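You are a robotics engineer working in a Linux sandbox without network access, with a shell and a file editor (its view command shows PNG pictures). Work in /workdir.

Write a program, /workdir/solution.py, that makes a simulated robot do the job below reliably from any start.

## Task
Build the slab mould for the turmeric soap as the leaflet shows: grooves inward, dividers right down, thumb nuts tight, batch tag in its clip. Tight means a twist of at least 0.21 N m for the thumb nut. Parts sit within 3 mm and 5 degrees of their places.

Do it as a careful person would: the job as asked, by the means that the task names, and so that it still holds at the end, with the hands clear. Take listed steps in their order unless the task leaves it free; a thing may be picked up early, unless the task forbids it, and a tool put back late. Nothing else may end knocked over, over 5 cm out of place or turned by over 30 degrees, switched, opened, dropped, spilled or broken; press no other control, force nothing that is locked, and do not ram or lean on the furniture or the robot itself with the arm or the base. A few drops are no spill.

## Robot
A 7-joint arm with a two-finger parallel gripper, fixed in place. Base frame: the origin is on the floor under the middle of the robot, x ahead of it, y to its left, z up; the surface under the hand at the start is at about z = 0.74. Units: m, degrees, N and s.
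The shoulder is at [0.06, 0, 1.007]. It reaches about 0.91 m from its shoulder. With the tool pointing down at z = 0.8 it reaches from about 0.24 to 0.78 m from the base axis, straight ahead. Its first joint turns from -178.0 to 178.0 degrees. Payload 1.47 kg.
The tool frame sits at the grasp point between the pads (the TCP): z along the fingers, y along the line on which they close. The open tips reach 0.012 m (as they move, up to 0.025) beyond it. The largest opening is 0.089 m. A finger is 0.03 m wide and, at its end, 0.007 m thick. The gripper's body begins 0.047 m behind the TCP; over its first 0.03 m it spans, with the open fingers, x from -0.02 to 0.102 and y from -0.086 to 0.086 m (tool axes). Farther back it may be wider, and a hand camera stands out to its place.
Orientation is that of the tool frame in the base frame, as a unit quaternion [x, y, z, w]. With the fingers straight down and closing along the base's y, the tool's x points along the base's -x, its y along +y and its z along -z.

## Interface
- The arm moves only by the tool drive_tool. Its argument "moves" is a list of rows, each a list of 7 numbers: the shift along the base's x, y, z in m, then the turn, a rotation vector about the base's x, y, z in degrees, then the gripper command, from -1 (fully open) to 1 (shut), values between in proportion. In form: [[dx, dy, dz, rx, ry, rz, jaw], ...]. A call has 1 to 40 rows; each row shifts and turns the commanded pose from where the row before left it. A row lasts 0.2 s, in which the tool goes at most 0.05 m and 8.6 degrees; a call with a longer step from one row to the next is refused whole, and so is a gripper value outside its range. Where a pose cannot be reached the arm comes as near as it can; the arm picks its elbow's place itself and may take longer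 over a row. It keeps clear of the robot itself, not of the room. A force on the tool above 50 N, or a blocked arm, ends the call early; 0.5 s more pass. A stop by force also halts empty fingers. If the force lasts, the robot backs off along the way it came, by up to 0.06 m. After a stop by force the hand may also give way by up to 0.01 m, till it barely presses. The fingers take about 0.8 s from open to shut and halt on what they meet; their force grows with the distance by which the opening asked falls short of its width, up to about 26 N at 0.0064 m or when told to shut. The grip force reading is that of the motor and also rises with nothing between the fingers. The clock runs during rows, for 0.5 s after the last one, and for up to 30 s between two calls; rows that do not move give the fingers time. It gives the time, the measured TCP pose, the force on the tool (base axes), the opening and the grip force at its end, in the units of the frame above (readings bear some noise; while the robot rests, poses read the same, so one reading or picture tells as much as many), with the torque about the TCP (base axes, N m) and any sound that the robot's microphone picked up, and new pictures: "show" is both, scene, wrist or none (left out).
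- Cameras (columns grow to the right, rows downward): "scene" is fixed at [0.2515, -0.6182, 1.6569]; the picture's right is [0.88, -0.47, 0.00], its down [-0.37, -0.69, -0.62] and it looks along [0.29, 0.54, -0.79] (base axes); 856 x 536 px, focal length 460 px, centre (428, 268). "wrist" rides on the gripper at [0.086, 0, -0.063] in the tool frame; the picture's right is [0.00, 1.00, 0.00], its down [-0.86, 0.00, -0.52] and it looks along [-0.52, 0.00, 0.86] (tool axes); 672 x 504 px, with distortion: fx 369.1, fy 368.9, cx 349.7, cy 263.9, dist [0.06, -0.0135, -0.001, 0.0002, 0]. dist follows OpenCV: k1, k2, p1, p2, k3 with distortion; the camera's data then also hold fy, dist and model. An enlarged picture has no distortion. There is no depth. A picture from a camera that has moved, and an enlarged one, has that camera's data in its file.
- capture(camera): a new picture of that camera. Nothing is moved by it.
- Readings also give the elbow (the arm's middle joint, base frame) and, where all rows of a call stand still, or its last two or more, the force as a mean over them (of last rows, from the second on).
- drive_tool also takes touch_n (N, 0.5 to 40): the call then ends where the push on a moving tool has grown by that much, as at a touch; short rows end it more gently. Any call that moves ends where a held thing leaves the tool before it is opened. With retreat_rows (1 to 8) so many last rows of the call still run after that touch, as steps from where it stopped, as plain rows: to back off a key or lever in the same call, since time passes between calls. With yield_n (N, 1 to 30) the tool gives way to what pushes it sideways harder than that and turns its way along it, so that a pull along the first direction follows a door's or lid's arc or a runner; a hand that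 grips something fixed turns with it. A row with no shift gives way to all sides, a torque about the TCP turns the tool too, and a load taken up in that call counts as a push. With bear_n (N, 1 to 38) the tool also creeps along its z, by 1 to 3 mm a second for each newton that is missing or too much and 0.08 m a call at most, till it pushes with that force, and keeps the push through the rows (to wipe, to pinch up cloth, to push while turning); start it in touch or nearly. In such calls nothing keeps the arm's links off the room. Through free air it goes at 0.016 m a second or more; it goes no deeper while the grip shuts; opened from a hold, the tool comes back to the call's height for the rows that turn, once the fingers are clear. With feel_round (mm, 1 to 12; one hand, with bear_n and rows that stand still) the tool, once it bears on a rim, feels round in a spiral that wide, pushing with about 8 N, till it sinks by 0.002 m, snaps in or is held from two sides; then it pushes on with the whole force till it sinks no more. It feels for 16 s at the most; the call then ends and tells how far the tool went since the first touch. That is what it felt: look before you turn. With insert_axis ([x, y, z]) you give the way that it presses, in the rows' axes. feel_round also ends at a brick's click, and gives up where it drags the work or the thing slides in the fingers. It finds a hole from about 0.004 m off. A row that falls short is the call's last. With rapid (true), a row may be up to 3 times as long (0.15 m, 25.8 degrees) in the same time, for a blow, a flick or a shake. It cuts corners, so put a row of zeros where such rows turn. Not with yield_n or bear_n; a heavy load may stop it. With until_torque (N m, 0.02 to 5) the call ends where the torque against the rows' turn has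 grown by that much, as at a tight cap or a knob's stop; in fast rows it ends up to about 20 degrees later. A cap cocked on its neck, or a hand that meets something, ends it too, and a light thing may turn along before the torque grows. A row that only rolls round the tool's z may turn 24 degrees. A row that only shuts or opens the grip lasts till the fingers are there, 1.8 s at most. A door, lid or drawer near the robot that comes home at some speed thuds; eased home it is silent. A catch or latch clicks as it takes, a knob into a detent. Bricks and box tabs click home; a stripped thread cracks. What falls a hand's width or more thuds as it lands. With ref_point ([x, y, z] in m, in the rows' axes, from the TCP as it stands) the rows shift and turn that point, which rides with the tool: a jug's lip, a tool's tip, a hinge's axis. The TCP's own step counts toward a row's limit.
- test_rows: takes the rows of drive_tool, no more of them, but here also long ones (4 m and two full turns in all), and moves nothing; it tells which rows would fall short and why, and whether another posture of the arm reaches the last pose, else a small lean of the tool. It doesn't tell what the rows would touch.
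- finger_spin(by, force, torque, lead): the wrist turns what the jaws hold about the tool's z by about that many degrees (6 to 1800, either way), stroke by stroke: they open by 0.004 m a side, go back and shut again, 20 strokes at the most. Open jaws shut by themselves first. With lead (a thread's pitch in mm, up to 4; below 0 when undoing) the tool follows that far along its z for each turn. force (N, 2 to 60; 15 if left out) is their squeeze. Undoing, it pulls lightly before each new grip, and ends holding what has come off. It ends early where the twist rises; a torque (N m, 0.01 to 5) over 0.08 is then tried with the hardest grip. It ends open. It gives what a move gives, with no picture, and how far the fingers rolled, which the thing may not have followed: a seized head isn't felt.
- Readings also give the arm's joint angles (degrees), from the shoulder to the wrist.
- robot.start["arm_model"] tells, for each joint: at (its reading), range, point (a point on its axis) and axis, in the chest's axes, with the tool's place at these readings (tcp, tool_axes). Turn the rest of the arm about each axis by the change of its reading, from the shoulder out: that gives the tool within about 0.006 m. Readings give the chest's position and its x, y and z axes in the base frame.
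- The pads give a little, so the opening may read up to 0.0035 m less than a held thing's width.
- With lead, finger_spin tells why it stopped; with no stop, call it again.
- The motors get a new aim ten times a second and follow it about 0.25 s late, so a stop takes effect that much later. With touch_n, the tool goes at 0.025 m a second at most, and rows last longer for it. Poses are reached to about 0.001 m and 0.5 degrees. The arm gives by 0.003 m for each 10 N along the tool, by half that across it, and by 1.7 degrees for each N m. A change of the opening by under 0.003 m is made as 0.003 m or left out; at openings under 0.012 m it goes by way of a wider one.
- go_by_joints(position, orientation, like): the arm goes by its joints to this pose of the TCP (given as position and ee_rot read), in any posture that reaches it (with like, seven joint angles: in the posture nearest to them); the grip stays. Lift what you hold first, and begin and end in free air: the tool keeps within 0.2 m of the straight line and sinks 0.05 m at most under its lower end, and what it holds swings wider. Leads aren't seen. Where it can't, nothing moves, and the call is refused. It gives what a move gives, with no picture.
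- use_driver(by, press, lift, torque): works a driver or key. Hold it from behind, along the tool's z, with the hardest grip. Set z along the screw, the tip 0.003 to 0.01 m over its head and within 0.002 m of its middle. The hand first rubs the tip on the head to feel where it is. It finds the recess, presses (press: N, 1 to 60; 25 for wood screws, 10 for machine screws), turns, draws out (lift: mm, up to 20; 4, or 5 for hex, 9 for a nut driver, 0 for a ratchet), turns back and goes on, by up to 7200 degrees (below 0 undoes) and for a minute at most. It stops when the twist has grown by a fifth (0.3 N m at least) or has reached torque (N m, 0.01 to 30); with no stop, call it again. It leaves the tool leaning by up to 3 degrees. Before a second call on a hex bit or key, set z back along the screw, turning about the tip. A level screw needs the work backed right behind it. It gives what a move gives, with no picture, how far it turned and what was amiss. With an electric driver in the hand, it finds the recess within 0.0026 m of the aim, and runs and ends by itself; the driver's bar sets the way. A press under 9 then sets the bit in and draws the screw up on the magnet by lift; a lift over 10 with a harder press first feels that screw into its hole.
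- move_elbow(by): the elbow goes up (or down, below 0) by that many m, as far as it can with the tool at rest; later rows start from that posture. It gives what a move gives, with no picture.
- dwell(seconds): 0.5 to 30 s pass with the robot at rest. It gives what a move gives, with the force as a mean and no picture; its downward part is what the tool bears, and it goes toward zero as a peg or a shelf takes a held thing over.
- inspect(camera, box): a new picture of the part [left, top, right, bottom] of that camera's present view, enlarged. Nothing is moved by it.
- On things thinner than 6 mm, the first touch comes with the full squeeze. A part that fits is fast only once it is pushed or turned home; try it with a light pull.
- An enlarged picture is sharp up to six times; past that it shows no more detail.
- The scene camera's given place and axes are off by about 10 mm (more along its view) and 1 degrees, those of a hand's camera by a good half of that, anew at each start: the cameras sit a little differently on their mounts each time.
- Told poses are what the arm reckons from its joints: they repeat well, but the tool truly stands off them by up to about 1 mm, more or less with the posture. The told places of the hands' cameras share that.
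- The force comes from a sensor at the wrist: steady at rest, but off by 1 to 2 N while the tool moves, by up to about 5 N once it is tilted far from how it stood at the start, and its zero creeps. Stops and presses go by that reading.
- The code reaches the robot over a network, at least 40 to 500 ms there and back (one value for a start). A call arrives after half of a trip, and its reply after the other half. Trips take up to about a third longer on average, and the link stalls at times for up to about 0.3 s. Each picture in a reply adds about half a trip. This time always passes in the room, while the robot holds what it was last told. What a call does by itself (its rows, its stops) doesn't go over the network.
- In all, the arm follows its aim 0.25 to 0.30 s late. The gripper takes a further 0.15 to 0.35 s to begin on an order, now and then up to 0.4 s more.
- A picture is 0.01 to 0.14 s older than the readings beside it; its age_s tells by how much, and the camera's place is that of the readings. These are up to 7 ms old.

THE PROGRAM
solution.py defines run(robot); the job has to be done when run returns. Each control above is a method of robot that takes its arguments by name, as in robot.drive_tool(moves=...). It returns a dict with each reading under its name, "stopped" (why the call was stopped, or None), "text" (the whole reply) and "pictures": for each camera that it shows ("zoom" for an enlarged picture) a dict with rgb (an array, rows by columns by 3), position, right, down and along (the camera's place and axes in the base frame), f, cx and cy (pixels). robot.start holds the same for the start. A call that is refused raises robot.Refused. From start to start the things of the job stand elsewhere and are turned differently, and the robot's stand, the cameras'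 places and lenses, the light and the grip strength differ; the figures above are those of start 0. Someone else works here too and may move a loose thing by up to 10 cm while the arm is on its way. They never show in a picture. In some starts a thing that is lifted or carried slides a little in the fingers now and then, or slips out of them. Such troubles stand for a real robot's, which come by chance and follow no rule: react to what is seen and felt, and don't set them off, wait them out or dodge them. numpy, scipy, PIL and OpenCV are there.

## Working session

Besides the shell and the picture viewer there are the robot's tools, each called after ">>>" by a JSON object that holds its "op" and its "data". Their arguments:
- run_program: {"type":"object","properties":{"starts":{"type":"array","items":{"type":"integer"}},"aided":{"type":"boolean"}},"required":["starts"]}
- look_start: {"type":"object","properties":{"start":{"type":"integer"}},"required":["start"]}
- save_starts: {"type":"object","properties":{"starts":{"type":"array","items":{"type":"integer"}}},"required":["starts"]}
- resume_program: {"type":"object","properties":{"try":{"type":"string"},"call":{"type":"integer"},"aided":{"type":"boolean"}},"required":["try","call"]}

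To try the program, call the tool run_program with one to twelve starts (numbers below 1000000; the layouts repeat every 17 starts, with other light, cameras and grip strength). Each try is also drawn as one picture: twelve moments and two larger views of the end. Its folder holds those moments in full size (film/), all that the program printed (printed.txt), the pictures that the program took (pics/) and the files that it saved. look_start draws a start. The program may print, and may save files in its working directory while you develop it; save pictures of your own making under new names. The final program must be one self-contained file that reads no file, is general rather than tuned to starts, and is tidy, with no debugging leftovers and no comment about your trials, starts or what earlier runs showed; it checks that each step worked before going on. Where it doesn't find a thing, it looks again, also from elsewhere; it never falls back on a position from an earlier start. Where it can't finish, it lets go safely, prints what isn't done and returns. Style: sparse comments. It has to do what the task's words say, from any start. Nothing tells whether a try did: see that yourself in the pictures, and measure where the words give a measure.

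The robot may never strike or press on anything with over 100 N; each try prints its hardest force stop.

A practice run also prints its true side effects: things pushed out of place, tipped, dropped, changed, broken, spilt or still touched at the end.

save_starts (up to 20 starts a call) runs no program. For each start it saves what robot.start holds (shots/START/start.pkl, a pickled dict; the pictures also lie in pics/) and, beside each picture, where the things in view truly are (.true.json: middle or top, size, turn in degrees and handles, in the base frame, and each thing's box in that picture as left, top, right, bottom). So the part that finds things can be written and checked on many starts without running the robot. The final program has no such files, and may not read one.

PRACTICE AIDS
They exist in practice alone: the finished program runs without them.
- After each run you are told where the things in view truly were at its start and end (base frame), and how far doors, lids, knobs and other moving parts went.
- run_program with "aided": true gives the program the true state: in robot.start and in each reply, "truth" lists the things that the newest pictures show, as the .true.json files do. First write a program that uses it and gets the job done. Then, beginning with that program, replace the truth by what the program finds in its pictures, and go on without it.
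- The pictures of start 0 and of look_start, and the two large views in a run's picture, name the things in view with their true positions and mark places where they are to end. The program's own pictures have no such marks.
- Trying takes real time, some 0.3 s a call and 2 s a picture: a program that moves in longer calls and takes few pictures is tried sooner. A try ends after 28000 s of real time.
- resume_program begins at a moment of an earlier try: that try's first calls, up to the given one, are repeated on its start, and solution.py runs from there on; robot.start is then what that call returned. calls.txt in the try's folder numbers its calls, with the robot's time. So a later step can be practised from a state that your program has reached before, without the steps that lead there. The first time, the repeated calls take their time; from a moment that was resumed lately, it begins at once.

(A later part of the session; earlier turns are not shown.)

```bash
cd /workdir && sed -n 231,640p src/h_build.py; cat src/i_run.py
```

```text
        """A pose at which the shut fingertips rest on a part, and from which they can make this step."""
        top = (part.shape.half / np.maximum(np.abs(part.T[2, :3]), 1e-6)).min()
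        lead = part.T[:3, 0] * (part.T[:3, 0] @ unit(step)) * part.shape.half[0]
        for ahead, pitch, yaw in product((0, 0.4, 0.8), (0, 15, 30, 45, 55), (0, 45, -45, 90, -90)):
            R = hand(heading(part.p - self.arm.shoulder) + yaw * DEG, pitch * DEG)
            T = pose(part.p + top * EZ + ahead * lead + R @ [0.015 * np.sign(pitch), 0, -tip_reach(0)], R)
            if all(self.arm.reaches(P) and self.is_clear(P, 0.005, part) for P in (T, shifted(T, step / 2), shifted(T, step))):
                return T
        return None

    def drags(self, part):
        """The free ways to slide a part, the shortest first: each is a step and the pose of the fingers."""
        least = np.minimum(self.clearances(part, part.T) - 0.002, 0.003)
        bounds = np.minimum(apply(inv(self.site), part.p)[:2] - 0.008, BENCH_CORNER)
        for length, turn in product((0.03, 0.06, 0.1, 0.14, 0.17), (0, 180, 90, -90, 45, -45, 135, -135)):
            step = rot(EZ, heading(part.T[:3, 0]) + turn * DEG) @ EX * length
            free = all((self.clearances(part, shifted(part.T, share * step)) > least).all() for share in (0.25, 0.5, 0.75, 1))
            T = self.finger_on(part, step) if free and (apply(inv(self.site), part.p + step)[:2] > bounds).all() else None
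            if T is not None:
                yield step, T

    def drag(self, part, ways, last_resort):
        """Slides a part, with the fingertips pressed on it, to where it can be taken; as a last resort, to where it has most room."""
        arm, start, options = self.arm, part.T, []
        for step, T in self.drags(part):
            part.T = shifted(start, step - 0.01 * unit(step))
            helps, part.T = bool(self.plan(part) or self.first_transfer(part, ways)), start
            if helps or last_resort:
                options.append((helps + self.clearances(part, shifted(start, step)).min() + 0.05 * norm(step), step, T))
            if helps:
                break
        if not options:
            return False
        _, step, T = max(options, key=lambda option: option[0])
        log('   drag', step * 1e3, T[:3, 2] * 100)  # dev
        arm.jaw = jaw_for(0.005)
        self.travel(T)
        self.locate(part)
        self.creep(arm.within_reach(shifted(T, 0.02 * EZ)), step=0.02)
        if self.creep(shifted(T, -0.012 * EZ), touch=3, step=0.003):
            arm.move(shifted(arm.T, -0.0035 * EZ), rest=2)
            self.creep(shifted(arm.aim, step), touch=10)
        self.withdraw()
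        self.loose.remove(part)
        self.examine(part.kind, shifted(start, step))
        return True

    def rearrange(self, part, last_resort):
        """Brings a part into a better posture or place; tells whether it could."""
        ways = self.transfers(part)
        transfer = self.first_transfer(part, ways)
        if transfer is None:
            return self.drag(part, ways, last_resort)
        log('   transfer cost %.2f' % transfer[0].cost, mm(transfer[0].G), 'open %.0f' % (transfer[0].opening * 1e3), len(transfer[0].path))  # dev
        self.pick(part, transfer[0])
        self.set_down(*transfer[1:])
        return True

    # ------------------------------------------------------------ putting in

    def guides(self, kind, place):
        """The parts of the mould whose grooves or slots take a part at this place."""
        kinds = ("long wall", "short wall", "long divider") if kind in GUIDED else ()
        return [part for part in self.mould if part.kind in kinds and abs(part.place[:3, 0] @ place[:3, 0]) < 0.5]

    def target(self, kind, place):
        """Where a part belongs, given where the grooves and slots that take it truly stand."""
        goal, ends, slots = self.base.T @ place, [], []
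        for guide in self.guides(kind, place):
            along = (guide.place[:3, 3] - place[:3, 3]) @ place[:3, 0]
            point = apply(inv(goal) @ guide.T @ inv(guide.place) @ place, along * EX)
            (ends if "wall" in guide.kind else slots).append(point * [1, 1, 0])
        if len(ends) < 2:
            return goal
        first, last = sorted(ends, key=lambda point: point[0])
        middle = (first + last) / 2
        if slots:
            middle = middle + np.clip((np.mean(slots, axis=0) - middle) * [1, 0.5, 0], -0.001, 0.001)
        return goal @ pose(middle, rot(EZ, heading(last - first)))

    def hover(self, place, play):
        """Brings the held part over its place and measures both; returns the pose at which it belongs."""
        arm, kind = self.arm, self.held.kind
        self.travel(shifted(self.base.T @ place @ self.grip.G, (ENTRY[kind] + 0.018) * EZ))
        for _ in range(3):
            before = self.grip.G
            self.creep(shifted(self.base.T @ place @ before, (ENTRY[kind] + 0.018) * EZ), step=0.02)
            arm.rest()
            self.check_hold()
            view = self.look()
            self.measure_hold(view, play)
            if self.track_mould([view]) or self.track_mould([view], 0.012):
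                for guide in self.guides(kind, place):
                    refine([guide], [view], self.parts + [self.held], [0.3, 0.3, 0, 0, 0, 0.15])
            if apart(before, self.grip.G) < 0.006:
                break
            arm.shift(0.02 * EZ)
        return self.target(kind, place)

    def lower(self, goal, heights, touch=8):
        """Brings the held part down by stages, averaging out the arm's lag; tells whether it came freely to the last stage."""
        arm = self.arm
        for stage, height in enumerate(heights, 1):
            arm.aim = arm.between(arm.aim, arm.T, 1 / stage)
            stop = arm.move(shifted(goal @ self.grip.G, height * EZ), step=0.003, turn=DEG, rest=4, touch_n=touch)
            log('   lower', mm(inv(shifted(goal, height * EZ)) @ arm.T @ inv(self.grip.G)))  # dev
            self.check_hold()
            if stop:
                break
        return stage == len(heights)

    def load(self):
        """The upward force on the held part, and the torque about the middle of its foot that would swing it."""
        reply, tool = self.arm.reply, self.arm.T
        force = reply.get("mean force", reply["wrist_force"])
        foot = apply(tool @ inv(self.grip.G), -self.held.shape.half[2] * EZ) - tool[:3, 3]
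        return np.array([force[2], (reply["ft_torque"] - np.cross(foot, force)) @ tool[:3, 1]])

    def rub(self, radius, torque):
        """Rubs the held part round on what it bears on; an end that bears on a wall stands out farther than was thought."""
        arm, pads, share = self.arm, self.pads(), np.arange(1, 13) / 12
        drift = -0.0012 * EZ
        if abs(torque) > 0.12 and self.held.kind in GUIDED:
            drift = np.sign(torque) * (radius - 0.0012) * EX
            self.grip.G = self.grip.G @ pose(arm.T[:3, :3].T @ pads[:3, :3] @ drift)
        eight = np.sin(2 * np.pi * np.outer(share, [1, 2, 0])) * radius + np.outer(share, drift)
        poses = [shifted(arm.aim, pads[:3, :3] @ step) for step in eight]
        arm.drive(poses + poses[-1:] * 4)

    def enter(self, goal):
        """Feels the held part into the first millimetres of its guides."""
        entry, free, radii = ENTRY[self.held.kind], self.load(), [0.0012, 0.002, 0.0028, 0.0028]
        if not self.lower(goal, entry + np.array([0.011, 0.005, -0.003])):
            return False
        for _ in range(12):
            force, torque = self.load() - free
            log('   load %.1f %.2f' % (force, torque))  # dev
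            if force > 4 or force > 1 and abs(torque) > 0.12:
                if not radii:
                    break
                self.rub(radii.pop(0), torque)
            elif force > 2.5 or self.height_left(goal) > entry - 0.005 or self.height_left(goal, look=True) > entry - 0.003:
                self.arm.shift(-0.003 * EZ, step=0.0015, rest=4)
            else:
                return True
            self.check_hold()
        return False

    def height_left(self, goal, look=False):
        """How far the held part is above its seat; after a look, its higher end."""
        if look:
            self.measure_hold(self.look())
        ends = self.held.shape.half * [[-1, 0, 0], [1, 0, 0]] * look
        left = (apply(self.arm.T @ inv(self.grip.G), ends) - apply(goal, ends))[:, 2].max()
        log('   left %.1f' % (left * 1e3))  # dev
        return left

    def interlock(self, goal):
        """Pecks round with the held cross divider until its slots and those of the long dividers take each other."""
        arm = self.arm
        self.creep(shifted(goal @ self.grip.G, (SLOT_THROAT + 0.006) * EZ), touch=6)
        free = self.load()
        for peck in range(14):
            spot = goal @ pose(rot(EZ, 2.4 * peck) @ EX * np.sqrt(peck) * [0.00055, 0.00035, 0]) @ self.grip.G
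            arm.move(pose([*spot[:2, 3], arm.aim[2, 3]], spot[:3, :3]), rest=1)
            stop = self.creep(shifted(spot, (SLOT_THROAT - 0.003) * EZ), touch=4, step=0.001)
            force, torque = self.load() - free
            log('   peck %.1f %.2f' % (force, torque), mm(inv(goal) @ arm.T @ inv(self.grip.G))[:3])  # dev
            if not stop and force < 2 and abs(torque) < 0.06:
                return True
            arm.shift((arm.T[2, 3] + 0.0012 - arm.aim[2, 3]) * EZ, rest=1)
            if peck % 4 == 2:
                arm.move(*[shifted(arm.aim, goal[:3, 0] * s) for s in (0.0028, -0.0028, 0)], step=0.001)
                self.measure_hold(self.look())
        return False

    def sink(self, goal):
        """Pushes the held part down to its seat, levelling and shaking it where it sticks."""
        arm = self.arm
        # A firm push would make the tag spring aslant as it is let go.
        push, step = (3, 0.001) if self.held.kind == "batch tag" else (8, 0.005)
        for attempt in range(4):
            T = arm.T @ inv(self.grip.G)
            tilt = np.clip(rotvec(goal[:3, :3] @ T[:3, :3].T) @ goal[:3, 1], -0.1, 0.1)
            if abs(tilt) > 0.7 * DEG:
                arm.move(about(T[:3, 3], rot(goal[:3, 1], tilt)) @ arm.aim, turn=DEG)
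            self.creep(shifted(arm.aim, ((goal @ self.grip.G)[2, 3] - 0.012 - arm.aim[2, 3]) * EZ), push, step)
            if self.height_left(goal) < 0.0015 or self.height_left(goal, look=True) < 0.002:
                return True
            shakes = np.array([(0, 1), (0, -1), (0, 0), (1, 0), (-1, 0), (0, 0)]) * 0.0006 * (attempt + 2)
            arm.drive([shifted(arm.aim, goal[:3, :2] @ shake) for shake in np.repeat(shakes, 2, axis=0)])
        return self.height_left(goal) < min(0.02, ENTRY[self.held.kind] / 2)

    def onto_stud(self, goal):
        """Lowers the held nut until it rests on the start of the thread."""
        arm = self.arm
        if not self.lower(goal, (0.022, 0.015, 0.0), touch=6):
            return False
        if self.height_left(goal) > THREAD:
            arm.drive([arm.aim] * 3, bear_n=8, feel_round=3)
            log('   felt', arm.reply['text'][arm.reply['text'].rfind(']]') + 2:])  # dev
            arm.aim = arm.T
            self.check_hold()
        return any(0.002 < self.height_left(goal, look) < THREAD for look in (False, True))

    def spin(self, by, torque):
        """Turns the nut between the fingers; tells whether its twist rose to the torque asked for."""
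        arm = self.arm
        arm.reply = self.robot.finger_spin(by=by, lead=1.0, torque=torque)
        arm.aim, arm.jaw = arm.T, jaw_for(0.038)
        log('   spin', arm.reply['text'][arm.reply['text'].rfind(']]') + 2:].replace('\n', '; '), 'z %.1f' % (arm.T[2, 3] * 1e3))  # dev
        return "rose to the torque" in (arm.reply["stopped"] or "")

    def tighten(self, goal):
        """Runs the held nut down its stud until it is twice found tight; asks for less where the fingers slip round it."""
        arm, tight = self.arm, 0
        arm.shift((arm.T[2, 3] - arm.aim[2, 3] - 0.001) * EZ)
        self.held = None
        seat = goal[2, 3] + 0.0085 - 0.012 + tip_reach(0.028)
        for torque in TORQUES:
            tight += self.spin(90 if tight else 1800, torque)
            if tight == 2 or "nothing" in (arm.reply["stopped"] or ""):
                break
            self.creep(pose([*goal[:2, 3], seat], hand(heading(arm.aim[:3, 0]))), step=0.002)
        arm.grip(0.042)
        arm.shift(0.06 * EZ, step=0.015)
        arm.unwind()
        if tight < 2:
            self.lost_at = goal[:3, 3]
            raise Surprise("the nut did not come tight")

    def square_up(self, goal):
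        """Presses the held divider onto a wall that runs its way, which levels it in the fingers and tells its height."""
        arm, grip = self.arm, self.grip
        for wall in self.mould:
            top = pose(wall.p + 0.05 * EZ, goal[:3, :3])
            parallel = "wall" in wall.kind and abs(wall.T[:3, 0] @ goal[:3, 0]) > 0.5
            if parallel and self.can_work(self.held, top, [grip.G], grip.width + 0.004, 0.04):
                self.travel(shifted(top @ grip.G, 0.04 * EZ))
                self.creep(shifted(top @ grip.G, 0.035 * EZ), step=0.02)
                if self.creep(shifted(top @ grip.G, -0.02 * EZ), touch=9, step=0.003):
                    grip.G = shifted(grip.G, self.height_left(top) * EZ)
                arm.shift(0.03 * EZ, step=0.01)
                return

    def put_in(self, place):
        """Puts the held part into its place and returns its pose there; puts it back if it will not go in."""
        part, arm = self.held, self.arm
        for attempt in range(5):
            goal = self.hover(place, 0.7 + min(attempt, 2))
            if part.kind == "thumb nut" and self.onto_stud(goal):
                self.tighten(goal)
                return goal
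            if part.kind != "thumb nut" and self.enter(goal) and (part.kind != "cross divider" or self.interlock(goal)) and self.sink(goal):
                self.release()
                return goal
            log('   BACK OUT')  # dev
            rise = (goal @ self.grip.G)[2, 3] + ENTRY[part.kind] + 0.03 - arm.aim[2, 3]
            if self.creep(shifted(arm.aim, max(rise, 0.02) * EZ), touch=20):
                self.release()
                raise Surprise(f"the {part.kind} is stuck")
            if "divider" in part.kind:
                self.square_up(goal)
        self.set_down(self.taken_at)
        raise Surprise(f"the {part.kind} does not go in")

    # ------------------------------------------------------------ checking

    def register(self, view, part):
        """Takes the arm's small errors out of a view, by all of the mould but this part."""
        known, before = [other for other in self.mould if other is not part], self.base.T
        search(known, [view], self.parts, {0: 0.003, 1: 0.003})
        support, count = refine(known, [view], self.parts, [1.5, 1.5, 1, 0.2, 0.2, 0.3])
        log('   register %.2f %d' % (support, count), mm(inv(before) @ self.base.T))  # dev
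        back = before @ inv(self.base.T)
        view.told = back @ view.told
        for other in known:
            other.T = back @ other.T

    def misfit(self, part, views):
        """The part as the views show it, or None if they show it in its place."""
        others = [other for other in self.parts if other is not part]
        trial, nut = Part(part.kind, part.T), part.kind == "thumb nut"
        if nut:
            search([trial], views, others, {5: np.pi / 8})
        trial.support, count = refine([trial], views, others, [1, 1, 2, 0.5, 0.5, 10 if nut else 0.5])
        log('   check %.2f %d' % (trial.support, count), mm(inv(self.base.T @ part.place) @ trial.T))  # dev
        if trial.support < 0.75:
            starts = [shifted(part.T, z * EZ) for z in (0, 0.008, 0.018, 0.03)] + [part.T @ tipped(part, a, 0) for a in (6, -6)]
            trial = best_fit(part.kind, [trial.T] + starts, views, others, 0.6)
            log('   recheck %.2f' % trial.support, mm(inv(self.base.T @ part.place) @ trial.T))  # dev
        if trial.support > 0.55 and self.offset(trial, part.place) < FIT:
            part.T = shifted(trial.T, (part.p[2] - trial.p[2]) * EZ) if nut else part.T
            return None
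        return trial

    def offset(self, part, place):
        """How far the ends of a part's top are beside or above where they belong."""
        marks = part.shape.half * [[-1, 0, 1], [1, 0, 1]] * [part.kind != "thumb nut", 1, 1]
        return norm(np.maximum(apply(part.T, marks) - apply(self.base.T @ place, marks), [-1, -1, 0]), axis=1).max()

    def confirm(self, part):
        """Checks from above and aslant that a part is in its place, and measures where all others now stand."""
        self.mould.append(part)
        top, views = apply(part.place, part.shape.half[2] * EZ), [self.overview()]
        for side in (1, -1) if part.kind == "batch tag" else (1 if top[0] >= 0 else -1,):
            views.append(self.peer(top + [-0.08 * side, 0.08, 0.2], top + [0.025 * side, -0.025, 0], 45 * side))
        for other in self.mould[2:-1]:
            refine([other], views[:1], self.parts, [1, 1, 0, 0, 0, 10 if "nut" in other.kind else 0.4])
        for view in views:
            self.register(view, part)
        astray = self.misfit(part, views)
        if astray is None:
            refine([part], views, self.parts, [1, 1, 0, 0, 0, 10 if "nut" in part.kind else 0.4])
            return
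        log('   NOT IN PLACE')  # dev
        self.mould.remove(part)
        if astray.support < 0.62:
            self.lost_at = part.p
            raise Surprise(f"the {part.kind} is not in its place")
        self.loose.append(astray)

    # ------------------------------------------------------------ the whole job

    def adopt(self, part):
        """Takes a loose part that has come to sit in a free place as put in; a nut there is tightened. Tells whether it sat so."""
        nut = part.kind == "thumb nut"
        place = min((place for _, place in self.placings(part.kind)), key=lambda place: apart(self.base.T @ place, part.T))
        goal = self.base.T @ place
        if nut and norm((part.p - goal[:3, 3])[:2]) < 0.004 and part.T[2, 2] > 0.97 and part.p[2] > goal[2, 3] - 0.004:
            choice = self.choose(part, top_grips(part), [(0, goal)], 0.02)
            if not choice:
                return False
            self.pick(part, choice[0], lift=0)
            self.lower(goal, (0.0,), touch=6)
            self.tighten(goal)
        elif self.offset(part, place) < FIT and apart(goal, part.T) < 0.01:
            self.loose.remove(part)
        else:
            return False
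        log('# adopted', part.kind)  # dev
        part.T, part.place = self.target(part.kind, place), place
        self.confirm(part)
        return True

    def is_in_the_way(self, part):
        """Whether a loose part lies on the mould, or on another loose part."""
        space = self.base.shape.hull[:1] * [1, 1, 0] + [[0, 0, 0], [0, 0, 0.1]]
        return gap(self.base.T, space, part.T, part.shape.hull) < 0 or any(
            other.p[2] < part.p[2] and gap(part.T, part.shape.hull, other.T, other.shape.hull) < 0.001 for other in self.loose)

    def add(self, kind):
        """Puts in one part of this kind, or gets one ready for it."""
        for part in [part for part in self.loose if part.kind == kind and not part.examined]:
            if part.support < SURE or part.T[2, 2] < 0.98:
                self.loose.remove(part)
                self.examine(kind, part.T)
        parts = [part for part in self.loose if part.kind == kind]
        if not parts:
            raise Surprise(f"no {kind} is in sight")
        if any(self.adopt(part) for part in parts):
            return
        for group in ([part for part in parts if self.is_in_the_way(part)], parts):
            plans = [(part, *plan) for part in group for plan in [self.plan(part)] if plan]
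            if plans:
                part, grip, place = max(plans, key=lambda plan: abs(plan[1].G[0, 2]) - norm(plan[0].p - self.base.p) / 10)
                log('#', kind, apply(inv(self.site), part.p) * 1e3, part.T[2, :3] * 100, 'cost %.2f' % grip.cost, 'G', mm(grip.G)[:3], 'z', grip.G[:3, 2] * 100, '%.0fs' % self.arm.reply['time_s'])  # dev
                self.pick(part, grip)
                part.T, part.place = self.put_in(place), place
                return self.confirm(part)
            if group: log('# rearrange', kind, [(apply(inv(self.site), part.p) * 1e3, part.T[2, :3] * 100) for part in group])  # dev
            if any(self.rearrange(part, group is parts) for part in group):
                return
        raise Surprise(f"there is no way to take the {kind}")

    def build(self):
        self.survey("long wall", self.begin())
        for kind in PLACES:
            setbacks = 0
            for _ in range(len(PLACES[kind]) + 20):
                if not self.free_places(kind):
                    break
                try:
                    self.add(kind)
                except Surprise as surprise:
                    log('SURPRISE', surprise)  # dev
                    setbacks += 1
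                    if setbacks > 8:
                        raise Trouble(str(surprise)) from None
                    self.survey(kind)
            if self.free_places(kind):
                raise Trouble(f"a {kind} does not stay in its place")

    def stand_clear(self):
        """Sets down anything still held, and lifts the hand clear."""
        arm = self.arm
        if self.held:
            arm.move(pose([*arm.aim[:2, 3], TABLE], arm.aim[:3, :3]), step=0.005, touch_n=4)
            self.release()
        arm.move(self.raised(shifted(arm.aim, 0.03 * EZ)))


def run(robot):
    job, reason = Job(robot), None
    try:
        job.build()
    except Exception as error:
        reason = error
    try:
        job.stand_clear()
    except (Surprise, robot.Refused) as error:
        print(f"The hand did not get clear: {error}")
    missing = [f"{len(job.free_places(kind))} x {kind}" for kind in PLACES if job.free_places(kind)]
    if reason or missing:
        print(f"Not done ({reason}). Still to be put in or checked: {', '.join(missing) or 'the ' + job.mould[-1].kind}.")
    else:
        print("The mould is built, its nuts are tight and the tag is in its clip.")
```

```bash
cd /workdir && python dev/sum.py 035
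```

```text
035_start172 L2 DONE 2229s cpu 111s mem 215MB | worst 1.8 | minchk 0.91 | tn:felt [the fingers missed the thumb nut] tn:felt rearr:tn tn:DROP rearr:tn tn:felt rearr:tn tn:felt
035_start173 L3 DONE 1677s cpu 82s mem 211MB | worst 1.7 | minchk 0.86 | tn:feltx4
035_start174 L4 DONE 1856s cpu 144s mem 220MB | worst 1.5 | minchk 0.90 | rearr:lw tn:feltx3
035_start175 L5 DONE 1816s cpu 75s mem 210MB | worst 1.7 | minchk 0.88 | :refusedx2 tn:feltx3
035_start179 L9 DONE 1890s cpu 72s mem 210MB | worst 2.0 | minchk 0.80 | tn:feltx2
035_start181 L11 DONE 1849s cpu 107s mem 219MB | worst 2.0 | minchk 0.90 | rearr:lwx2 tn:feltx2
035_start182 L12 RuntimeError: dev time limit | worst 1.8 BAD 1 ['batch tag [453. -25. -12.]'] | minchk 0.87 | lw:DROP rearr:lw ld:DROP ld:backx5 [the long divider does not go in] adopt:ld tn:felt
035_start183 L13 DONE 1718s cpu 87s mem 211MB | worst 2.0 | minchk 0.75 | tn:felt tn:recheck tn:feltx2
035_start185 L15 DONE 1695s cpu 76s mem 211MB | worst 2.3 BAD 3 ['short wall [3. 1. 0.]', 'long divider [-2.  2.  0.]'] | minchk 0.79 | lw:refusedx2 tn:feltx3
035_start189 L2 DONE 1882s cpu 204s mem 219MB | worst 1.2 | minchk 0.89 | tn:feltx2 rearr:tn tn:felt rearr:tn tn:felt
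```

```bash
cd /workdir && cat dev/sum.py; ls runs/035_start182; grep -n "^#\|SURPRISE\|DROP\|survey\|BACK" runs/035_start182/log.txt | cut -c1-200
```

```text
"""one line per run: outcome, troubles, true end errors"""
from lib import *
import re, os
def true_errors(tr):
    ps=truth_parts(tr); b=[p for p in ps if p.kind=='base']
    if not b: return 'no base'
    b=b[0]; out=[]
    if b.T[:2,1]@b.T[:2,3]<0: b.T=b.T@HALF_TURN
    worst=0; bad=[]
    for kind in PLACES:
        for pl in PLACES[kind]:
            c=[inv(b.T@pl)@p.T for p in ps if p.kind==kind]
            if not c or kind=='thumb nut': continue
            T=min(c,key=lambda T:norm(T[:3,3])); e=norm(T[:3,3])*1e3
            if e>2.5: bad.append('%s %s'%(kind,np.round(T[:3,3]*1e3)))
            else: worst=max(worst,e)
    return 'worst %.1f'%worst+(' BAD %d %s'%(len(bad),bad[:2]) if bad else '')
for d in sorted(sum((glob.glob('runs/'+a+'*') for a in sys.argv[1:]),[]),key=lambda d:(d[:8],int(d.split('start')[1]))):
    if not os.path.exists(d+'/log.txt'): print(d,'no log'); continue
    L=open(d+'/log.txt').read(); ls=L.strip().split('\n')
    ev=[]; cur=''
    for l in ls:
        if l.startswith('# '):
            w=l.split(); cur=w[1][0]+w[2][0]
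            if w[1] in('rearrange','adopted'): ev.append(w[1][:5]+':'+w[2][0]+w[3][0])
        for key,tag in (('BACK OUT','back'),('CANNOT','cannot'),('NOT IN PLACE','notin'),('travel short','short'),('DROPPED','DROP'),('refused','refused'),('recheck','recheck'),('felt','felt')):
            if key in l: ev.append(cur+':'+tag)
        if l.startswith('SURPRISE') and 'slipped' not in l: ev.append('['+l[9:]+']')
    ev2=[]
    for e in ev:
        if ev2 and ev2[-1][0]==e: ev2[-1][1]+=1
        else: ev2.append([e,1])
    sup=[float(x) for x in re.findall(r'  check (\S+)',L)]
    err=''
    if os.path.exists(d+'/shots.pkl'):
        S=shots(d[5:])
        if S and S[-1]['truth']: err=true_errors(S[-1]['truth'])
    s=int(d.split('start')[1])
    print(d[5:],'L%d'%(s%17),ls[-1][:70],'|',err,'| minchk %.2f |'%min(sup+[1]),' '.join(e+('x%d'%n if n>1 else '') for e,n in ev2)[:420])
calls.txt
film
film.png
log.txt
pics
printed.txt
shots.pkl
solution.py
trace.txt
12:   [9 survey 56s]
13:   [10 survey 60s]
14:   [11 survey 64s]
15:   [12 survey 67s]
16:   [13 survey 72s]
17:   [14 survey 75s]
18:   [15 survey 84s]
19:   [16 survey 87s]
20:   [17 survey 90s]
21:   [18 survey 96s]
22:   [19 survey 100s]
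36:survey lw86 cd85 sw85 cd84 cd83 sw83 tn81 bt80 ld80 cd80 tn79 ld79 tn79 lw79 cb78 tn78 cb78 15 seat [-3.2  6.1  3.4  0.1  0.3 -0.1] cpu 205s mem 259MB
41:# long wall [-379.1    5.6    9.2] [  0.   -0.8 100. ] cost 0.00 G [-0.  -0.  13.8] z [   0.    0. -100.] 197s
68:# long wall [-518.6   19.8    4.9] [-2.6  3.9 99.9] cost 3.38 G [-0.  -0.  21.8] z [   0.    0. -100.] 247s
75:   DROPPED [511.3 404.3 916.9]
76:SURPRISE the part slipped out
79:   [35 survey 275s]
80:   [36 survey 278s]
81:   [37 survey 283s]
82:   [38 survey 286s]
83:   [39 survey 290s]
84:   [40 survey 294s]
85:   [41 survey 302s]
86:   [42 survey 305s]
87:   [43 survey 309s]
88:   [44 survey 315s]
89:   [45 survey 318s]
92:survey cd86 cd85 cd85 cd84 sw84 sw83 tn81 tn81 ld80 bt80 ld79 tn78 cb79 cb79 lw88 tn77 12 seat [-3.2  6.1  3.4  0.1  0.3 -0.1] cpu 254s mem 259MB
97:# rearrange long wall [(array([-397.4,   -6.5,    9. ]), array([  -0.3, -100. ,    2. ]))]
110:# long wall [-56.6 -20.5  33. ] [ 24.7 -96.9   1.9] cost 1.92 G [ 0.   0.  31.8] z [   0.   -0. -100.] 413s
147:# short wall [419.5  37.1  14.3] [  0.3  -0.2 100. ] cost 0.00 G [ 0.   0.  13.8] z [   0.   -0. -100.] 481s
177:# short wall [465.7  33.6  14.3] [  0.2  -0.2 100. ] cost 0.00 G [-0.  -0.  13.8] z [   0.    0. -100.] 531s
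212:# long divider [-296.7    1.3   10.3] [ -0.   1. 100.] cost 0.00 G [ 0.   0.  13.8] z [   0.   -0. -100.] 624s
218:   DROPPED [520.5  58.6 906.1]
219:SURPRISE the part slipped out
222:   [84 survey 650s]
223:   [85 survey 656s]
224:   [86 survey 659s]
225:   [87 survey 662s]
226:   [88 survey 667s]
227:   [89 survey 670s]
228:   [90 survey 679s]
229:   [91 survey 682s]
230:   [92 survey 686s]
231:   [93 survey 692s]
232:   [94 survey 695s]
363:survey cd80 cd79 cd79 ld78 tn78 cb78 cd77 tn77 cb76 tn75 tn75 bt69 ld68 39 seat [-3.2  6.1  3.4  0.1  0.3 -0.1] cpu 1351s mem 495MB
372:# long divider [-334.6    3.1   10. ] [ -0.1   1.  100. ] cost 0.00 G [ 0.   0.  13.8] z [   0.   -0. -100.] 1174s
392:   BACK OUT
408:   BACK OUT
425:   BACK OUT
442:   BACK OUT
459:   BACK OUT
467:SURPRISE the long divider does not go in
470:   [139 survey 1443s]
471:   [140 survey 1448s]
472:   [141 survey 1451s]
473:   [142 survey 1455s]
474:   [143 survey 1458s]
475:   [144 survey 1462s]
476:   [145 survey 1470s]
477:   [146 survey 1473s]
478:   [147 survey 1477s]
479:   [148 survey 1483s]
480:   [149 survey 1486s]
580:survey ld81 cd79 cb79 tn79 cd79 cd78 cd78 cb78 tn78 tn77 tn75 ld72 bt70 36 seat [-3.2  6.1  3.4  0.1  0.3 -0.1] cpu 2195s mem 495MB
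589:# adopted long divider
596:# long divider [-336.1    1.1    9.5] [-0.2 -4.  99.9] cost 0.00 G [ 0.   0.  13.8] z [   0.   -0. -100.] 1913s
639:# cross divider [252.5  46.4  14.8] [  0.2   0.4 100. ] cost 0.00 G [ 0.   0.  13.8] z [   0.   -0. -100.] 2019s
667:# cross divider [293.2  44.2  14.8] [  0.4   0.5 100. ] cost 0.00 G [ 0.   0.  13.8] z [   0.   -0. -100.] 2069s
695:# cross divider [334.2  41.4  15.2] [  0.2   0.3 100. ] cost 0.00 G [ 0.   0.  13.8] z [   0.   -0. -100.] 2119s
724:# cross divider [375.2  38.8  15.9] [  0.3  -0.1 100. ] cost 0.00 G [ 0.   0.  13.8] z [   0.   -0. -100.] 2174s
763:# clamp bar [-204.7   -2.5   -8.4] [ -0.2   2.2 100. ] cost 1.00 G [ 0.   0.  20.1] z [   0.   -0. -100.] 2254s
791:# clamp bar [-252.8   -0.2   -8.7] [ -0.2   2.1 100. ] cost 0.00 G [ 0.   0.  20.1] z [   0.   -0. -100.] 2300s
835:# thumb nut [ 224.9 -115.6   -3.6] [  0.   0. 100.] cost 0.00 G [ 0.   0.  19.9] z [  -0.   -0. -100.] 2424s
```

```bash
cd /workdir && cat dev/prelude.py dev/run_all.py; tail -30 runs/035_start185/log.txt | cut -c1-220
```

```text
import pickle, traceback, time, sys
np.set_printoptions(precision=1, suppress=True, linewidth=170)
LOG = open('log.txt', 'w'); TRACE = open('trace.txt', 'w'); SHOTS = open('shots.pkl', 'wb'); COUNT = [0]; LIMIT = 2600
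def log(*a): print(*a, file=LOG, flush=True); print(*a, file=TRACE, flush=True)
def mm(T): return untwist(T) * [1e3, 1e3, 1e3, 57.3, 57.3, 57.3]
class Spy:
    def __init__(self, robot): self.r = robot; self.start = robot.start; self.Refused = robot.Refused; self.n = 0
    def __getattr__(self, name):
        def call(**k):
            r = getattr(self.r, name)(**k); self.n += 1
            if name not in ('inspect', 'capture'):
                f = sys._getframe(1); names = []
                while f and len(names) < 4: names.append(f.f_code.co_name); f = f.f_back
                z = Rotation.from_quat(r['ee_rot']).as_matrix()
                print('@%d %.0fs' % (self.n, r['time_s']), '<'.join(n for n in names if n not in ('drive', 'move')), np.array(r['position']) * 1e3, 'tilt', z[:2, 2] * 57.3, 'yaw %.1f' % (heading(z[:, 1]) * 57.3),
                      'F', np.array(r.get('mean force', r['wrist_force'])), 'M', np.array(r['ft_torque']) * 100, 'w %.1f' % (r['gripper_width'] * 1e3), (r['stopped'] or '')[:60], r.get('sound') or '', file=TRACE, flush=True)
            return r
        return call
def keep(job, reply):
    f = sys._getframe(2); name = f.f_code.co_name
    if name == 'peer': name = f.f_back.f_code.co_name
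    z = reply['pictures']['zoom']
    side = None
    if job.held and name in ('hover', 'height_left', 'interlock'):
        c = job.robot.start['pictures']['scene']; p = (job.arm.T @ inv(job.grip.G))[:3, 3] - 0.02 * EZ
        d = np.array([c['right'], c['down'], c['along']]) @ (p - c['position']); u, v = d[:2] / d[2] * c['f'] + [c['cx'], c['cy']]
        r = job.robot.inspect(camera='scene', box=[int(u - 80), int(v - 55), int(u + 80), int(v + 55)]); side = r['pictures']['zoom']
        side = dict(side, rgb=cv2.imencode('.jpg', np.asarray(side['rgb'], np.uint8), [cv2.IMWRITE_JPEG_QUALITY, 96, cv2.IMWRITE_JPEG_SAMPLING_FACTOR, cv2.IMWRITE_JPEG_SAMPLING_FACTOR_444])[1])
    pickle.dump(dict(z, rgb=cv2.imencode('.jpg', np.asarray(z['rgb'], np.uint8), [cv2.IMWRITE_JPEG_QUALITY, 96, cv2.IMWRITE_JPEG_SAMPLING_FACTOR, cv2.IMWRITE_JPEG_SAMPLING_FACTOR_444])[1], name=name, side=side, T=job.arm.T, w=job.arm.opening, truth=reply.get('truth'), seat=job.lens.seat, cast=job.lens.cast,
                     j=job.arm.reply['joint angles'], t=job.arm.reply['time_s'], held=job.held and (job.held.kind, job.grip.G),
                     parts=[(p.kind, p.T.copy(), p.place) for p in job.parts]), SHOTS); SHOTS.flush()
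    log('   [%d %s %.0fs]' % (COUNT[0], name, job.arm.reply['time_s'])); COUNT[0] += 1
    if job.arm.reply['time_s'] > LIMIT: raise RuntimeError('dev time limit')
def usage():
    import resource
    u = resource.getrusage(resource.RUSAGE_SELF); return 'cpu %.0fs mem %dMB' % (u.ru_utime + u.ru_stime, u.ru_maxrss // 1024)
def save_state(job, name='state'):
    P = lambda p: (p.kind, p.T, p.place, p.support, p.examined, None if p.kind in SHAPES else p.shape.boxes)
    a = job.arm
    pickle.dump(dict(lens=vars(job.lens), site=job.site, mould=[P(p) for p in job.mould], loose=[P(p) for p in job.loose], room=[P(p) for p in job.room],
                     arm={k: v for k, v in vars(a).items() if k not in ('robot', 'reply')}), open(name + '.pkl', 'wb'))
    log('STATE', name, 'call', job.robot.n)
def load_state(robot, path):
    s = pickle.load(open(path, 'rb')); job = Job.__new__(Job); job.robot = Spy(robot); job.lens = Lens(); vars(job.lens).update(s['lens'])
    job.arm = Arm.__new__(Arm); vars(job.arm).update(s['arm']); job.arm.robot = job.robot; job.arm.reply = robot.start
    if apart(job.arm.aim, job.arm.T) > 0.004: job.arm.aim = job.arm.T
    def P(k, T, pl, sup, ex, boxes):
        p = Part(k, T, None if boxes is None else blocks(boxes)); p.place, p.support, p.examined = pl, sup, ex; return p
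    job.mould, job.loose, job.room = ([P(*x) for x in s[k]] for k in ('mould', 'loose', 'room'))
    job.base, job.site = job.mould[0], s['site']; job.held = job.grip = job.taken_at = job.lost_at = None; job.failed = []
    return job
def spy_on(job, name, p, tag=''):
    """a zoomed scene picture round p, and the truth of the named thing nearest to p"""
    c = SCENE[0] = SCENE[0] or job.robot.capture(camera='scene')['pictures']['scene']
    d = np.array([c['right'], c['down'], c['along']]) @ (np.array(p) - c['position']); u, v = d[:2] / d[2] * c['f'] + [c['cx'], c['cy']]
    r = job.robot.inspect(camera='scene', box=[int(u - 80), int(v - 55), int(u + 80), int(v + 55)])
    t = [t for t in r.get('truth') or [] if name in t['name']]
    t = t and min(t, key=lambda t: norm(np.array(t['centre']) - p))
    log('   TRUTH', tag, t and (np.array(t['centre']) * 1e3, t['yaw'], t.get('tilt', 0)), 'F', np.array(job.arm.reply['wrist_force']), 'w %.1f' % (job.arm.opening * 1e3))
SCENE = [None]
def force_drops(job, which, rng):
    """dev only: opens the fingers part way into the carries whose numbers are listed"""
    travel, pick, n = job.travel, job.pick, [0, False]
    def my_pick(part, grip, lift=0.03):
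        pick(part, grip, lift)
        key = (part.kind, len(job.free_places(part.kind)))
        n[1] = lift > 0 and key in which and part.T[2, 2] > 0.9
        if n[1]: which.remove(key)
    def my_travel(T):
        if job.held and n[1]:
            n[1] = False; arm = job.arm
            start, end = job.raised(arm.aim), job.raised(T)
            poses = [arm.aim]
            for goal in [start] + [job.raised(P) for P in arm.line(start, end, 0.034, 7 * DEG)]: poses += arm.line(poses[-1], goal, 0.045, 8.4 * DEG)
            k = int(rng.integers(3, 8)); arm.drive(poses[1:k + 1]); arm.grip(job.grip.width + 0.01); arm.grip(0); log('# forced drop', job.held.kind, k); job.check_hold()
        travel(T)
    job.travel, job.pick = my_travel, my_pick
def run(robot):
    job = Job(Spy(robot))
    try:
        job.build(); job.overview(); log('DONE %.0fs' % job.arm.reply['time_s'], usage())
    except Exception:
        log(traceback.format_exc().strip())
   locate 0.90 65 [-0.2 -1.   0.   0.   0.  -0.2]
   gripped 2.7 short 0.0
   [113 pick 1646s]
   in hand [93.1 89.5] 0.93 [-0.1 -0.2  0.2 -0.   0.1  0. ]
   [114 hover 1658s]
   in hand [86.6 85.7 82.5 68.  76.7 63.6] 0.87 [ 0.2  0.4 -0.1  0.  -0.  -0.1]
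   mould 0.93 895 [ 0.2  0.5  0.  -0.  -0.  -0. ]
   lower [ 0.7  0.3 -0.3  0.  -0.1  0. ]
   lower [-0.  -0.9  0.4  0.  -0.1  0. ]
   lower [ 0.3  0.1  0.7  0.  -0.1  0. ]
   load -0.3 0.09
   left 11.3
   load -0.2 0.01
   left 7.9
   [115 height_left 1667s]
   in hand [88.  85.4 83.8 69.8 62.7 63.9] 0.88 [-0.2 -0.2  0.1  0.   0.   0. ]
   left 8.0
      stop: stopped in row 11: the force on the tool changed by as much as was asked; the commanded po
   left -0.3
   [116 overview 1681s]
   mould 0.93 2117 [-0.1 -0.4  0.2  0.   0.   0. ]
   [117 confirm 1685s]
   [118 confirm 1690s]
   register 0.93 2094 [-0. -0. -0. -0.  0. -0.]
   register 0.93 1263 [-0.3  0.2 -0.2 -0.1  0.  -0. ]
   register 0.93 1266 [-0.2  0.3 -0.1 -0.  -0.   0. ]
   check 0.90 188 [ 0.3 -0.2  0.2  0.2 -0.1  0.1]
   [119 overview 1695s]
   mould 0.93 2108 [-0.1  0.1 -0.3 -0.   0.   0. ]
DONE 1695s cpu 76s mem 211MB
```

```bash
cd /workdir && sed -n 1,40p runs/035_start182/log.txt | cut -c1-180; sed -n 212,262p runs/035_start182/log.txt | cut -c1-180; sed -n 355,395p runs/035_start182/log.txt | cut -c1-180; sed -n 578,600p runs/035_start182/log.txt | cut -c1-180
```

```text
   [0 search_base 9s]
   [1 search_base 14s]
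   [2 search_base 18s]
   [3 begin 29s]
   [4 begin 34s]
   [5 begin 38s]
   [6 begin 41s]
   [7 begin 46s]
cal 0.88 seat [-2.8  5.9  3.5 -0.   0.1  0.2] base [ 1.9 -6.4  0.9  0.   0.5 -1.4]
   [8 overview 53s]
   mould 0.98 119 [-0.2 -0.2  0.   0.   0.   0. ]
   [9 survey 56s]
   [10 survey 60s]
   [11 survey 64s]
   [12 survey 67s]
   [13 survey 72s]
   [14 survey 75s]
   [15 survey 84s]
   [16 survey 87s]
   [17 survey 90s]
   [18 survey 96s]
   [19 survey 100s]
    fallen? clamp bar [535.2 312.6 761.7] [-0.   0.4  0.9] 0.74
    fallen? clamp bar [533.4 312.6 756.6] [-0.   0.1  1. ] 0.76
    fallen? long divider [537.2 358.7 772.2] [-0.   0.1 -1. ] 0.73
    fallen? thumb nut [ 467.6 -287.9  758.6] [-0.1  1.   0. ] 0.78
    fallen? thumb nut [ 422.5 -234.4  755.8] [ 0.   0.7 -0.7] 0.76
    fallen? clamp bar [534.9 312.5 755.7] [ 0. -0.  1.] 0.77
    fallen? clamp bar [534.9 312.1 758.7] [-0.   0.4  0.9] 0.75
    fallen? clamp bar [535.1 312.6 755.8] [-0. -0.  1.] 0.77
    fallen? thumb nut [ 443.2 -168.9  754.9] [0. 0. 1.] 0.78
   [20 study 140s]
   [21 study 147s]
   [22 study 151s]
    fallen? clamp bar [536.4 313.  753.4] [-0.   0.3  1. ] 0.78
survey lw86 cd85 sw85 cd84 cd83 sw83 tn81 bt80 ld80 cd80 tn79 ld79 tn79 lw79 cb78 tn78 cb78 15 seat [-3.2  6.1  3.4  0.1  0.3 -0.1] cpu 205s mem 259MB
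   [23 study 186s]
   [24 study 193s]
   [25 study 197s]
   examined 0.85 [ 0.3 -0.1 -0.9 -0.   0.1 -0. ] [-2.6  3.9 99.9]
# long divider [-296.7    1.3   10.3] [ -0.   1. 100.] cost 0.00 G [ 0.   0.  13.8] z [   0.   -0. -100.] 624s
   [81 locate 627s]
   locate 0.88 187 [ 0.   0.6  0.5  0.  -0.   0.1]
   gripped 3.9 short 0.0
   [82 pick 635s]
   in hand [75.8 73.3] 0.76 [ 0.1 -0.2 -0.1 -0.  -0.  -0.2]
   DROPPED [520.5  58.6 906.1]
SURPRISE the part slipped out
   [83 overview 647s]
   mould 0.85 1197 [ 1.3  0.4  0.2  0.  -0.  -0. ]
   [84 survey 650s]
   [85 survey 656s]
   [86 survey 659s]
   [87 survey 662s]
   [88 survey 667s]
   [89 survey 670s]
   [90 survey 679s]
   [91 survey 682s]
   [92 survey 686s]
   [93 survey 692s]
   [94 survey 695s]
    fallen? clamp bar [535.  263.3 756.7] [ 0.  -0.2  1. ] 0.77
    fallen? clamp bar [534.9 263.4 756.7] [-0.   0.2  1. ] 0.77
    fallen? thumb nut [ 426.3 -234.   756.4] [-0.3  1.   0. ] 0.78
   [95 study 735s]
   [96 study 740s]
   [97 study 744s]
    fallen? clamp bar [534.9 263.  756.5] [-0.   0.2  1. ] 0.77
    fallen? clamp bar [536.1 312.8 753.8] [ 0.  -0.4  0.9] 0.74
    fallen? clamp bar [534.9 264.3 753.8] [ 0. -0.  1.] 0.78
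    fallen? long divider [771.7 181.2 767.5] [-0.1  1.  -0. ] 0.76
    fallen? thumb nut [ 426.3 -234.   756.4] [-0.3  1.   0. ] 0.78
   [98 study 778s]
   [99 study 785s]
   [100 study 789s]
    fallen? clamp bar [535.  264.5 753.8] [-0.  0.  1.] 0.77
    fallen? clamp bar [535.  312.8 753.6] [ 0.  -0.2  1. ] 0.76
    fallen? clamp bar [534.9 264.3 753.7] [-0.  0.  1.] 0.78
    fallen? long divider [767.2 165.4 772.8] [0.  0.3 1. ] 0.66
    fallen? long divider [828.6 314.8 788.3] [ 0.1 -0.3  0.9] 0.58
    fallen? thumb nut [ 426.3 -234.   756.4] [-0.3  1.   0. ] 0.78
   [101 study 824s]
   [102 study 832s]
   [103 study 836s]
    fallen? clamp bar [535.  263.5 756.5] [ 0.  -0.2  1. ] 0.76
    fallen? clamp bar [535.7 312.7 753.9] [-0.   0.3  1. ] 0.75
    fallen? clamp bar [535.2 264.3 753.7] [-0.  0.  1.] 0.76
    fallen? long divider [756.6 182.6 767.7] [-0. -0. -1.] 0.68
    fallen? long divider [751.5 184.7 761.4] [ 0.  -0.1 -1. ] 0.7
    fallen? long divider [828.6 314.8 788.3] [ 0.1 -0.3  0.9] 0.58
    fallen? thumb nut [ 426.3 -234.   756.4] [-0.3  1.   0. ] 0.78
    fallen? long divider [754.6 182.9 768.7] [ 0.  -0.1 -1. ] 0.68
    fallen? long divider [836.1 -26.  808.3] [ 0.2 -1.  -0.1] 0.59
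    fallen? long divider [822.9 300.2 780.4] [ 0.1  0.3 -0.9] 0.58
    fallen? batch tag [ 434.9 -403.   785. ] [0.  0.1 1. ] 0.69
    fallen? thumb nut [ 442.7 -169.3  756.3] [ 0.  1. -0.] 0.75
    fallen? thumb nut [ 469.4 -291.3  755.7] [0. 0. 1.] 0.75
    fallen? thumb nut [ 425.2 -235.   755.1] [-0.2  1.  -0.1] 0.77
    fallen? thumb nut [ 655.1 -315.3  762.6] [0.2 1.  0.1] 0.79
survey cd80 cd79 cd79 ld78 tn78 cb78 cd77 tn77 cb76 tn75 tn75 bt69 ld68 39 seat [-3.2  6.1  3.4  0.1  0.3 -0.1] cpu 1351s mem 495MB
   [122 study 1149s]
   [123 study 1154s]
   [124 study 1158s]
   examined 0.83 [ 0.2 -0.5 -0.  -0.2 -0.1 -0. ] [ -0.1   1.  100. ]
   [125 study 1162s]
   [126 study 1169s]
   [127 study 1174s]
   examined 0.77 [ 8.2  0.  16.1  0.7 -0.2  0.1] [  0.4  -9.1 -99.6]
# long divider [-334.6    3.1   10. ] [ -0.1   1.  100. ] cost 0.00 G [ 0.   0.  13.8] z [   0.   -0. -100.] 1174s
   [128 locate 1180s]
   locate 0.81 188 [-0.3  0.6 -0.5  0.   0.   0.2]
   gripped 3.9 short 0.0
   [129 pick 1189s]
   in hand [66.3 69.8] 0.70 [ 0.6 -0.1 -0.1 -0.   0.  -0.1]
   [130 hover 1199s]
   in hand [64.7 67.3 68.7 64.7 58.7 52.5] 0.69 [-1.3  0.2 -2.6  0.  -0.   0.1]
   mould 0.88 669 [-1.  -0.1 -0.2  0.   0.  -0.1]
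   lower [ 0.1 -0.2 -0.  -0.2  0.1  0.4]
   lower [ 0.4 -0.5 -0.2 -0.3  0.2 -0.1]
      stop: stopped in row 4: the force on the tool changed by as much as was asked; the commanded pos
   lower [ 0.  -1.3  5.6 -0.6  0.1 -0.1]
   load 0.9 0.08
   left 52.6
   load 5.9 0.06
   load 6.5 0.26
   load 5.7 -0.02
   load 7.5 -0.02
   load 9.6 0.16
   BACK OUT
      stop: stopped in row 15: the force on the tool changed by as much as was asked; the commanded po
   left 2.6
   [131 hover 1239s]
    fallen? thumb nut [ 441.2 -168.1  752.3] [-0.1  1.  -0. ] 0.77
    fallen? thumb nut [ 541.9 -272.3  769.2] [-0.  1. -0.] 0.74
survey ld81 cd79 cb79 tn79 cd79 cd78 cd78 cb78 tn78 tn77 tn75 ld72 bt70 36 seat [-3.2  6.1  3.4  0.1  0.3 -0.1] cpu 2195s mem 495MB
   [174 study 1875s]
   [175 study 1880s]
   [176 study 1884s]
   examined 0.82 [-0.1 -0.4 -0.6  0.1  0.1 -0.1] [-0.2 -4.  99.9]
   [177 study 1892s]
   [178 study 1899s]
   [179 study 1903s]
   examined 0.82 [ 0.2 -0.3  0.5 -0.5  0.3 -0.1] [ -0.9   1.4 100. ]
# adopted long divider
   [180 overview 1908s]
   mould 0.84 1426 [-0.8 -0.4 -0.1  0.  -0.   0. ]
   [181 confirm 1913s]
   register 0.88 1225 [ 0.   0.  -0.1  0.   0.   0. ]
   register 0.90 927 [-0.3  0.5 -0.2  0.1  0.1 -0. ]
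   check 0.90 518 [-0.9 -0.9  0.1  0.1  0.  -0. ]
# long divider [-336.1    1.1    9.5] [-0.2 -4.  99.9] cost 0.00 G [ 0.   0.  13.8] z [   0.   -0. -100.] 1913s
   [182 locate 1917s]
   locate 0.88 174 [-0.7  0.1 -0.8 -0.   0.   0.1]
   gripped 3.9 short 0.0
   [183 pick 1926s]
```

```bash
cd /workdir/dev && cat shw.py; cat t33.py; python shw.py 035_start182:83 035_start182:123o 035_start182:124o 035_start182:122o
```

```text
import sys; sys.path.insert(0,'/workdir/dev')
from lib import *
ims=[]
for a in sys.argv[1:]:
    run,i=a.split(':'); o=i.endswith('o'); i=int(i.rstrip('o'))
    s=shots(run)[i]; v=shot_view(s); ps=shot_parts(s)
    if s['held']: ps.append(Part(s['held'][0],s['T']@inv(s['held'][1])))
    im=overlay(v,ps) if o else s['rgb'].copy(); cv2.putText(im,a+' '+s['name'],(5,15),0,.5,(255,0,255)); ims.append(im)
save('/tmp/m.png',tile(ims,2 if len(ims)<5 else 3))
"""offline job at a shot"""
from lib import *
class R: start=pickle.load(open('/workdir/shots/0/start.pkl','rb'))
def job_of(S,i):
    s=S[i]; ps=shot_parts(s); job=Job(R); job.mould=[p for p in ps if p.place is not None or p.kind in('base','clip')]; job.loose=[p for p in ps if p not in job.mould]
    job.base=job.mould[0]; first=next(x for x in S if len(x['parts'])>5); job.site=first['parts'][0][1]; job.room=furniture(job.site)+racks(shot_parts(first))
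    job.arm.reply=dict(job.arm.reply,position=s['T'][:3,3],ee_rot=Rotation.from_matrix(s['T'][:3,:3]).as_quat())
    if s['held']: job.held=Part(s['held'][0],s['T']@inv(s['held'][1])); job.grip=Grip(s['held'][1],.004,0)
    return job
```

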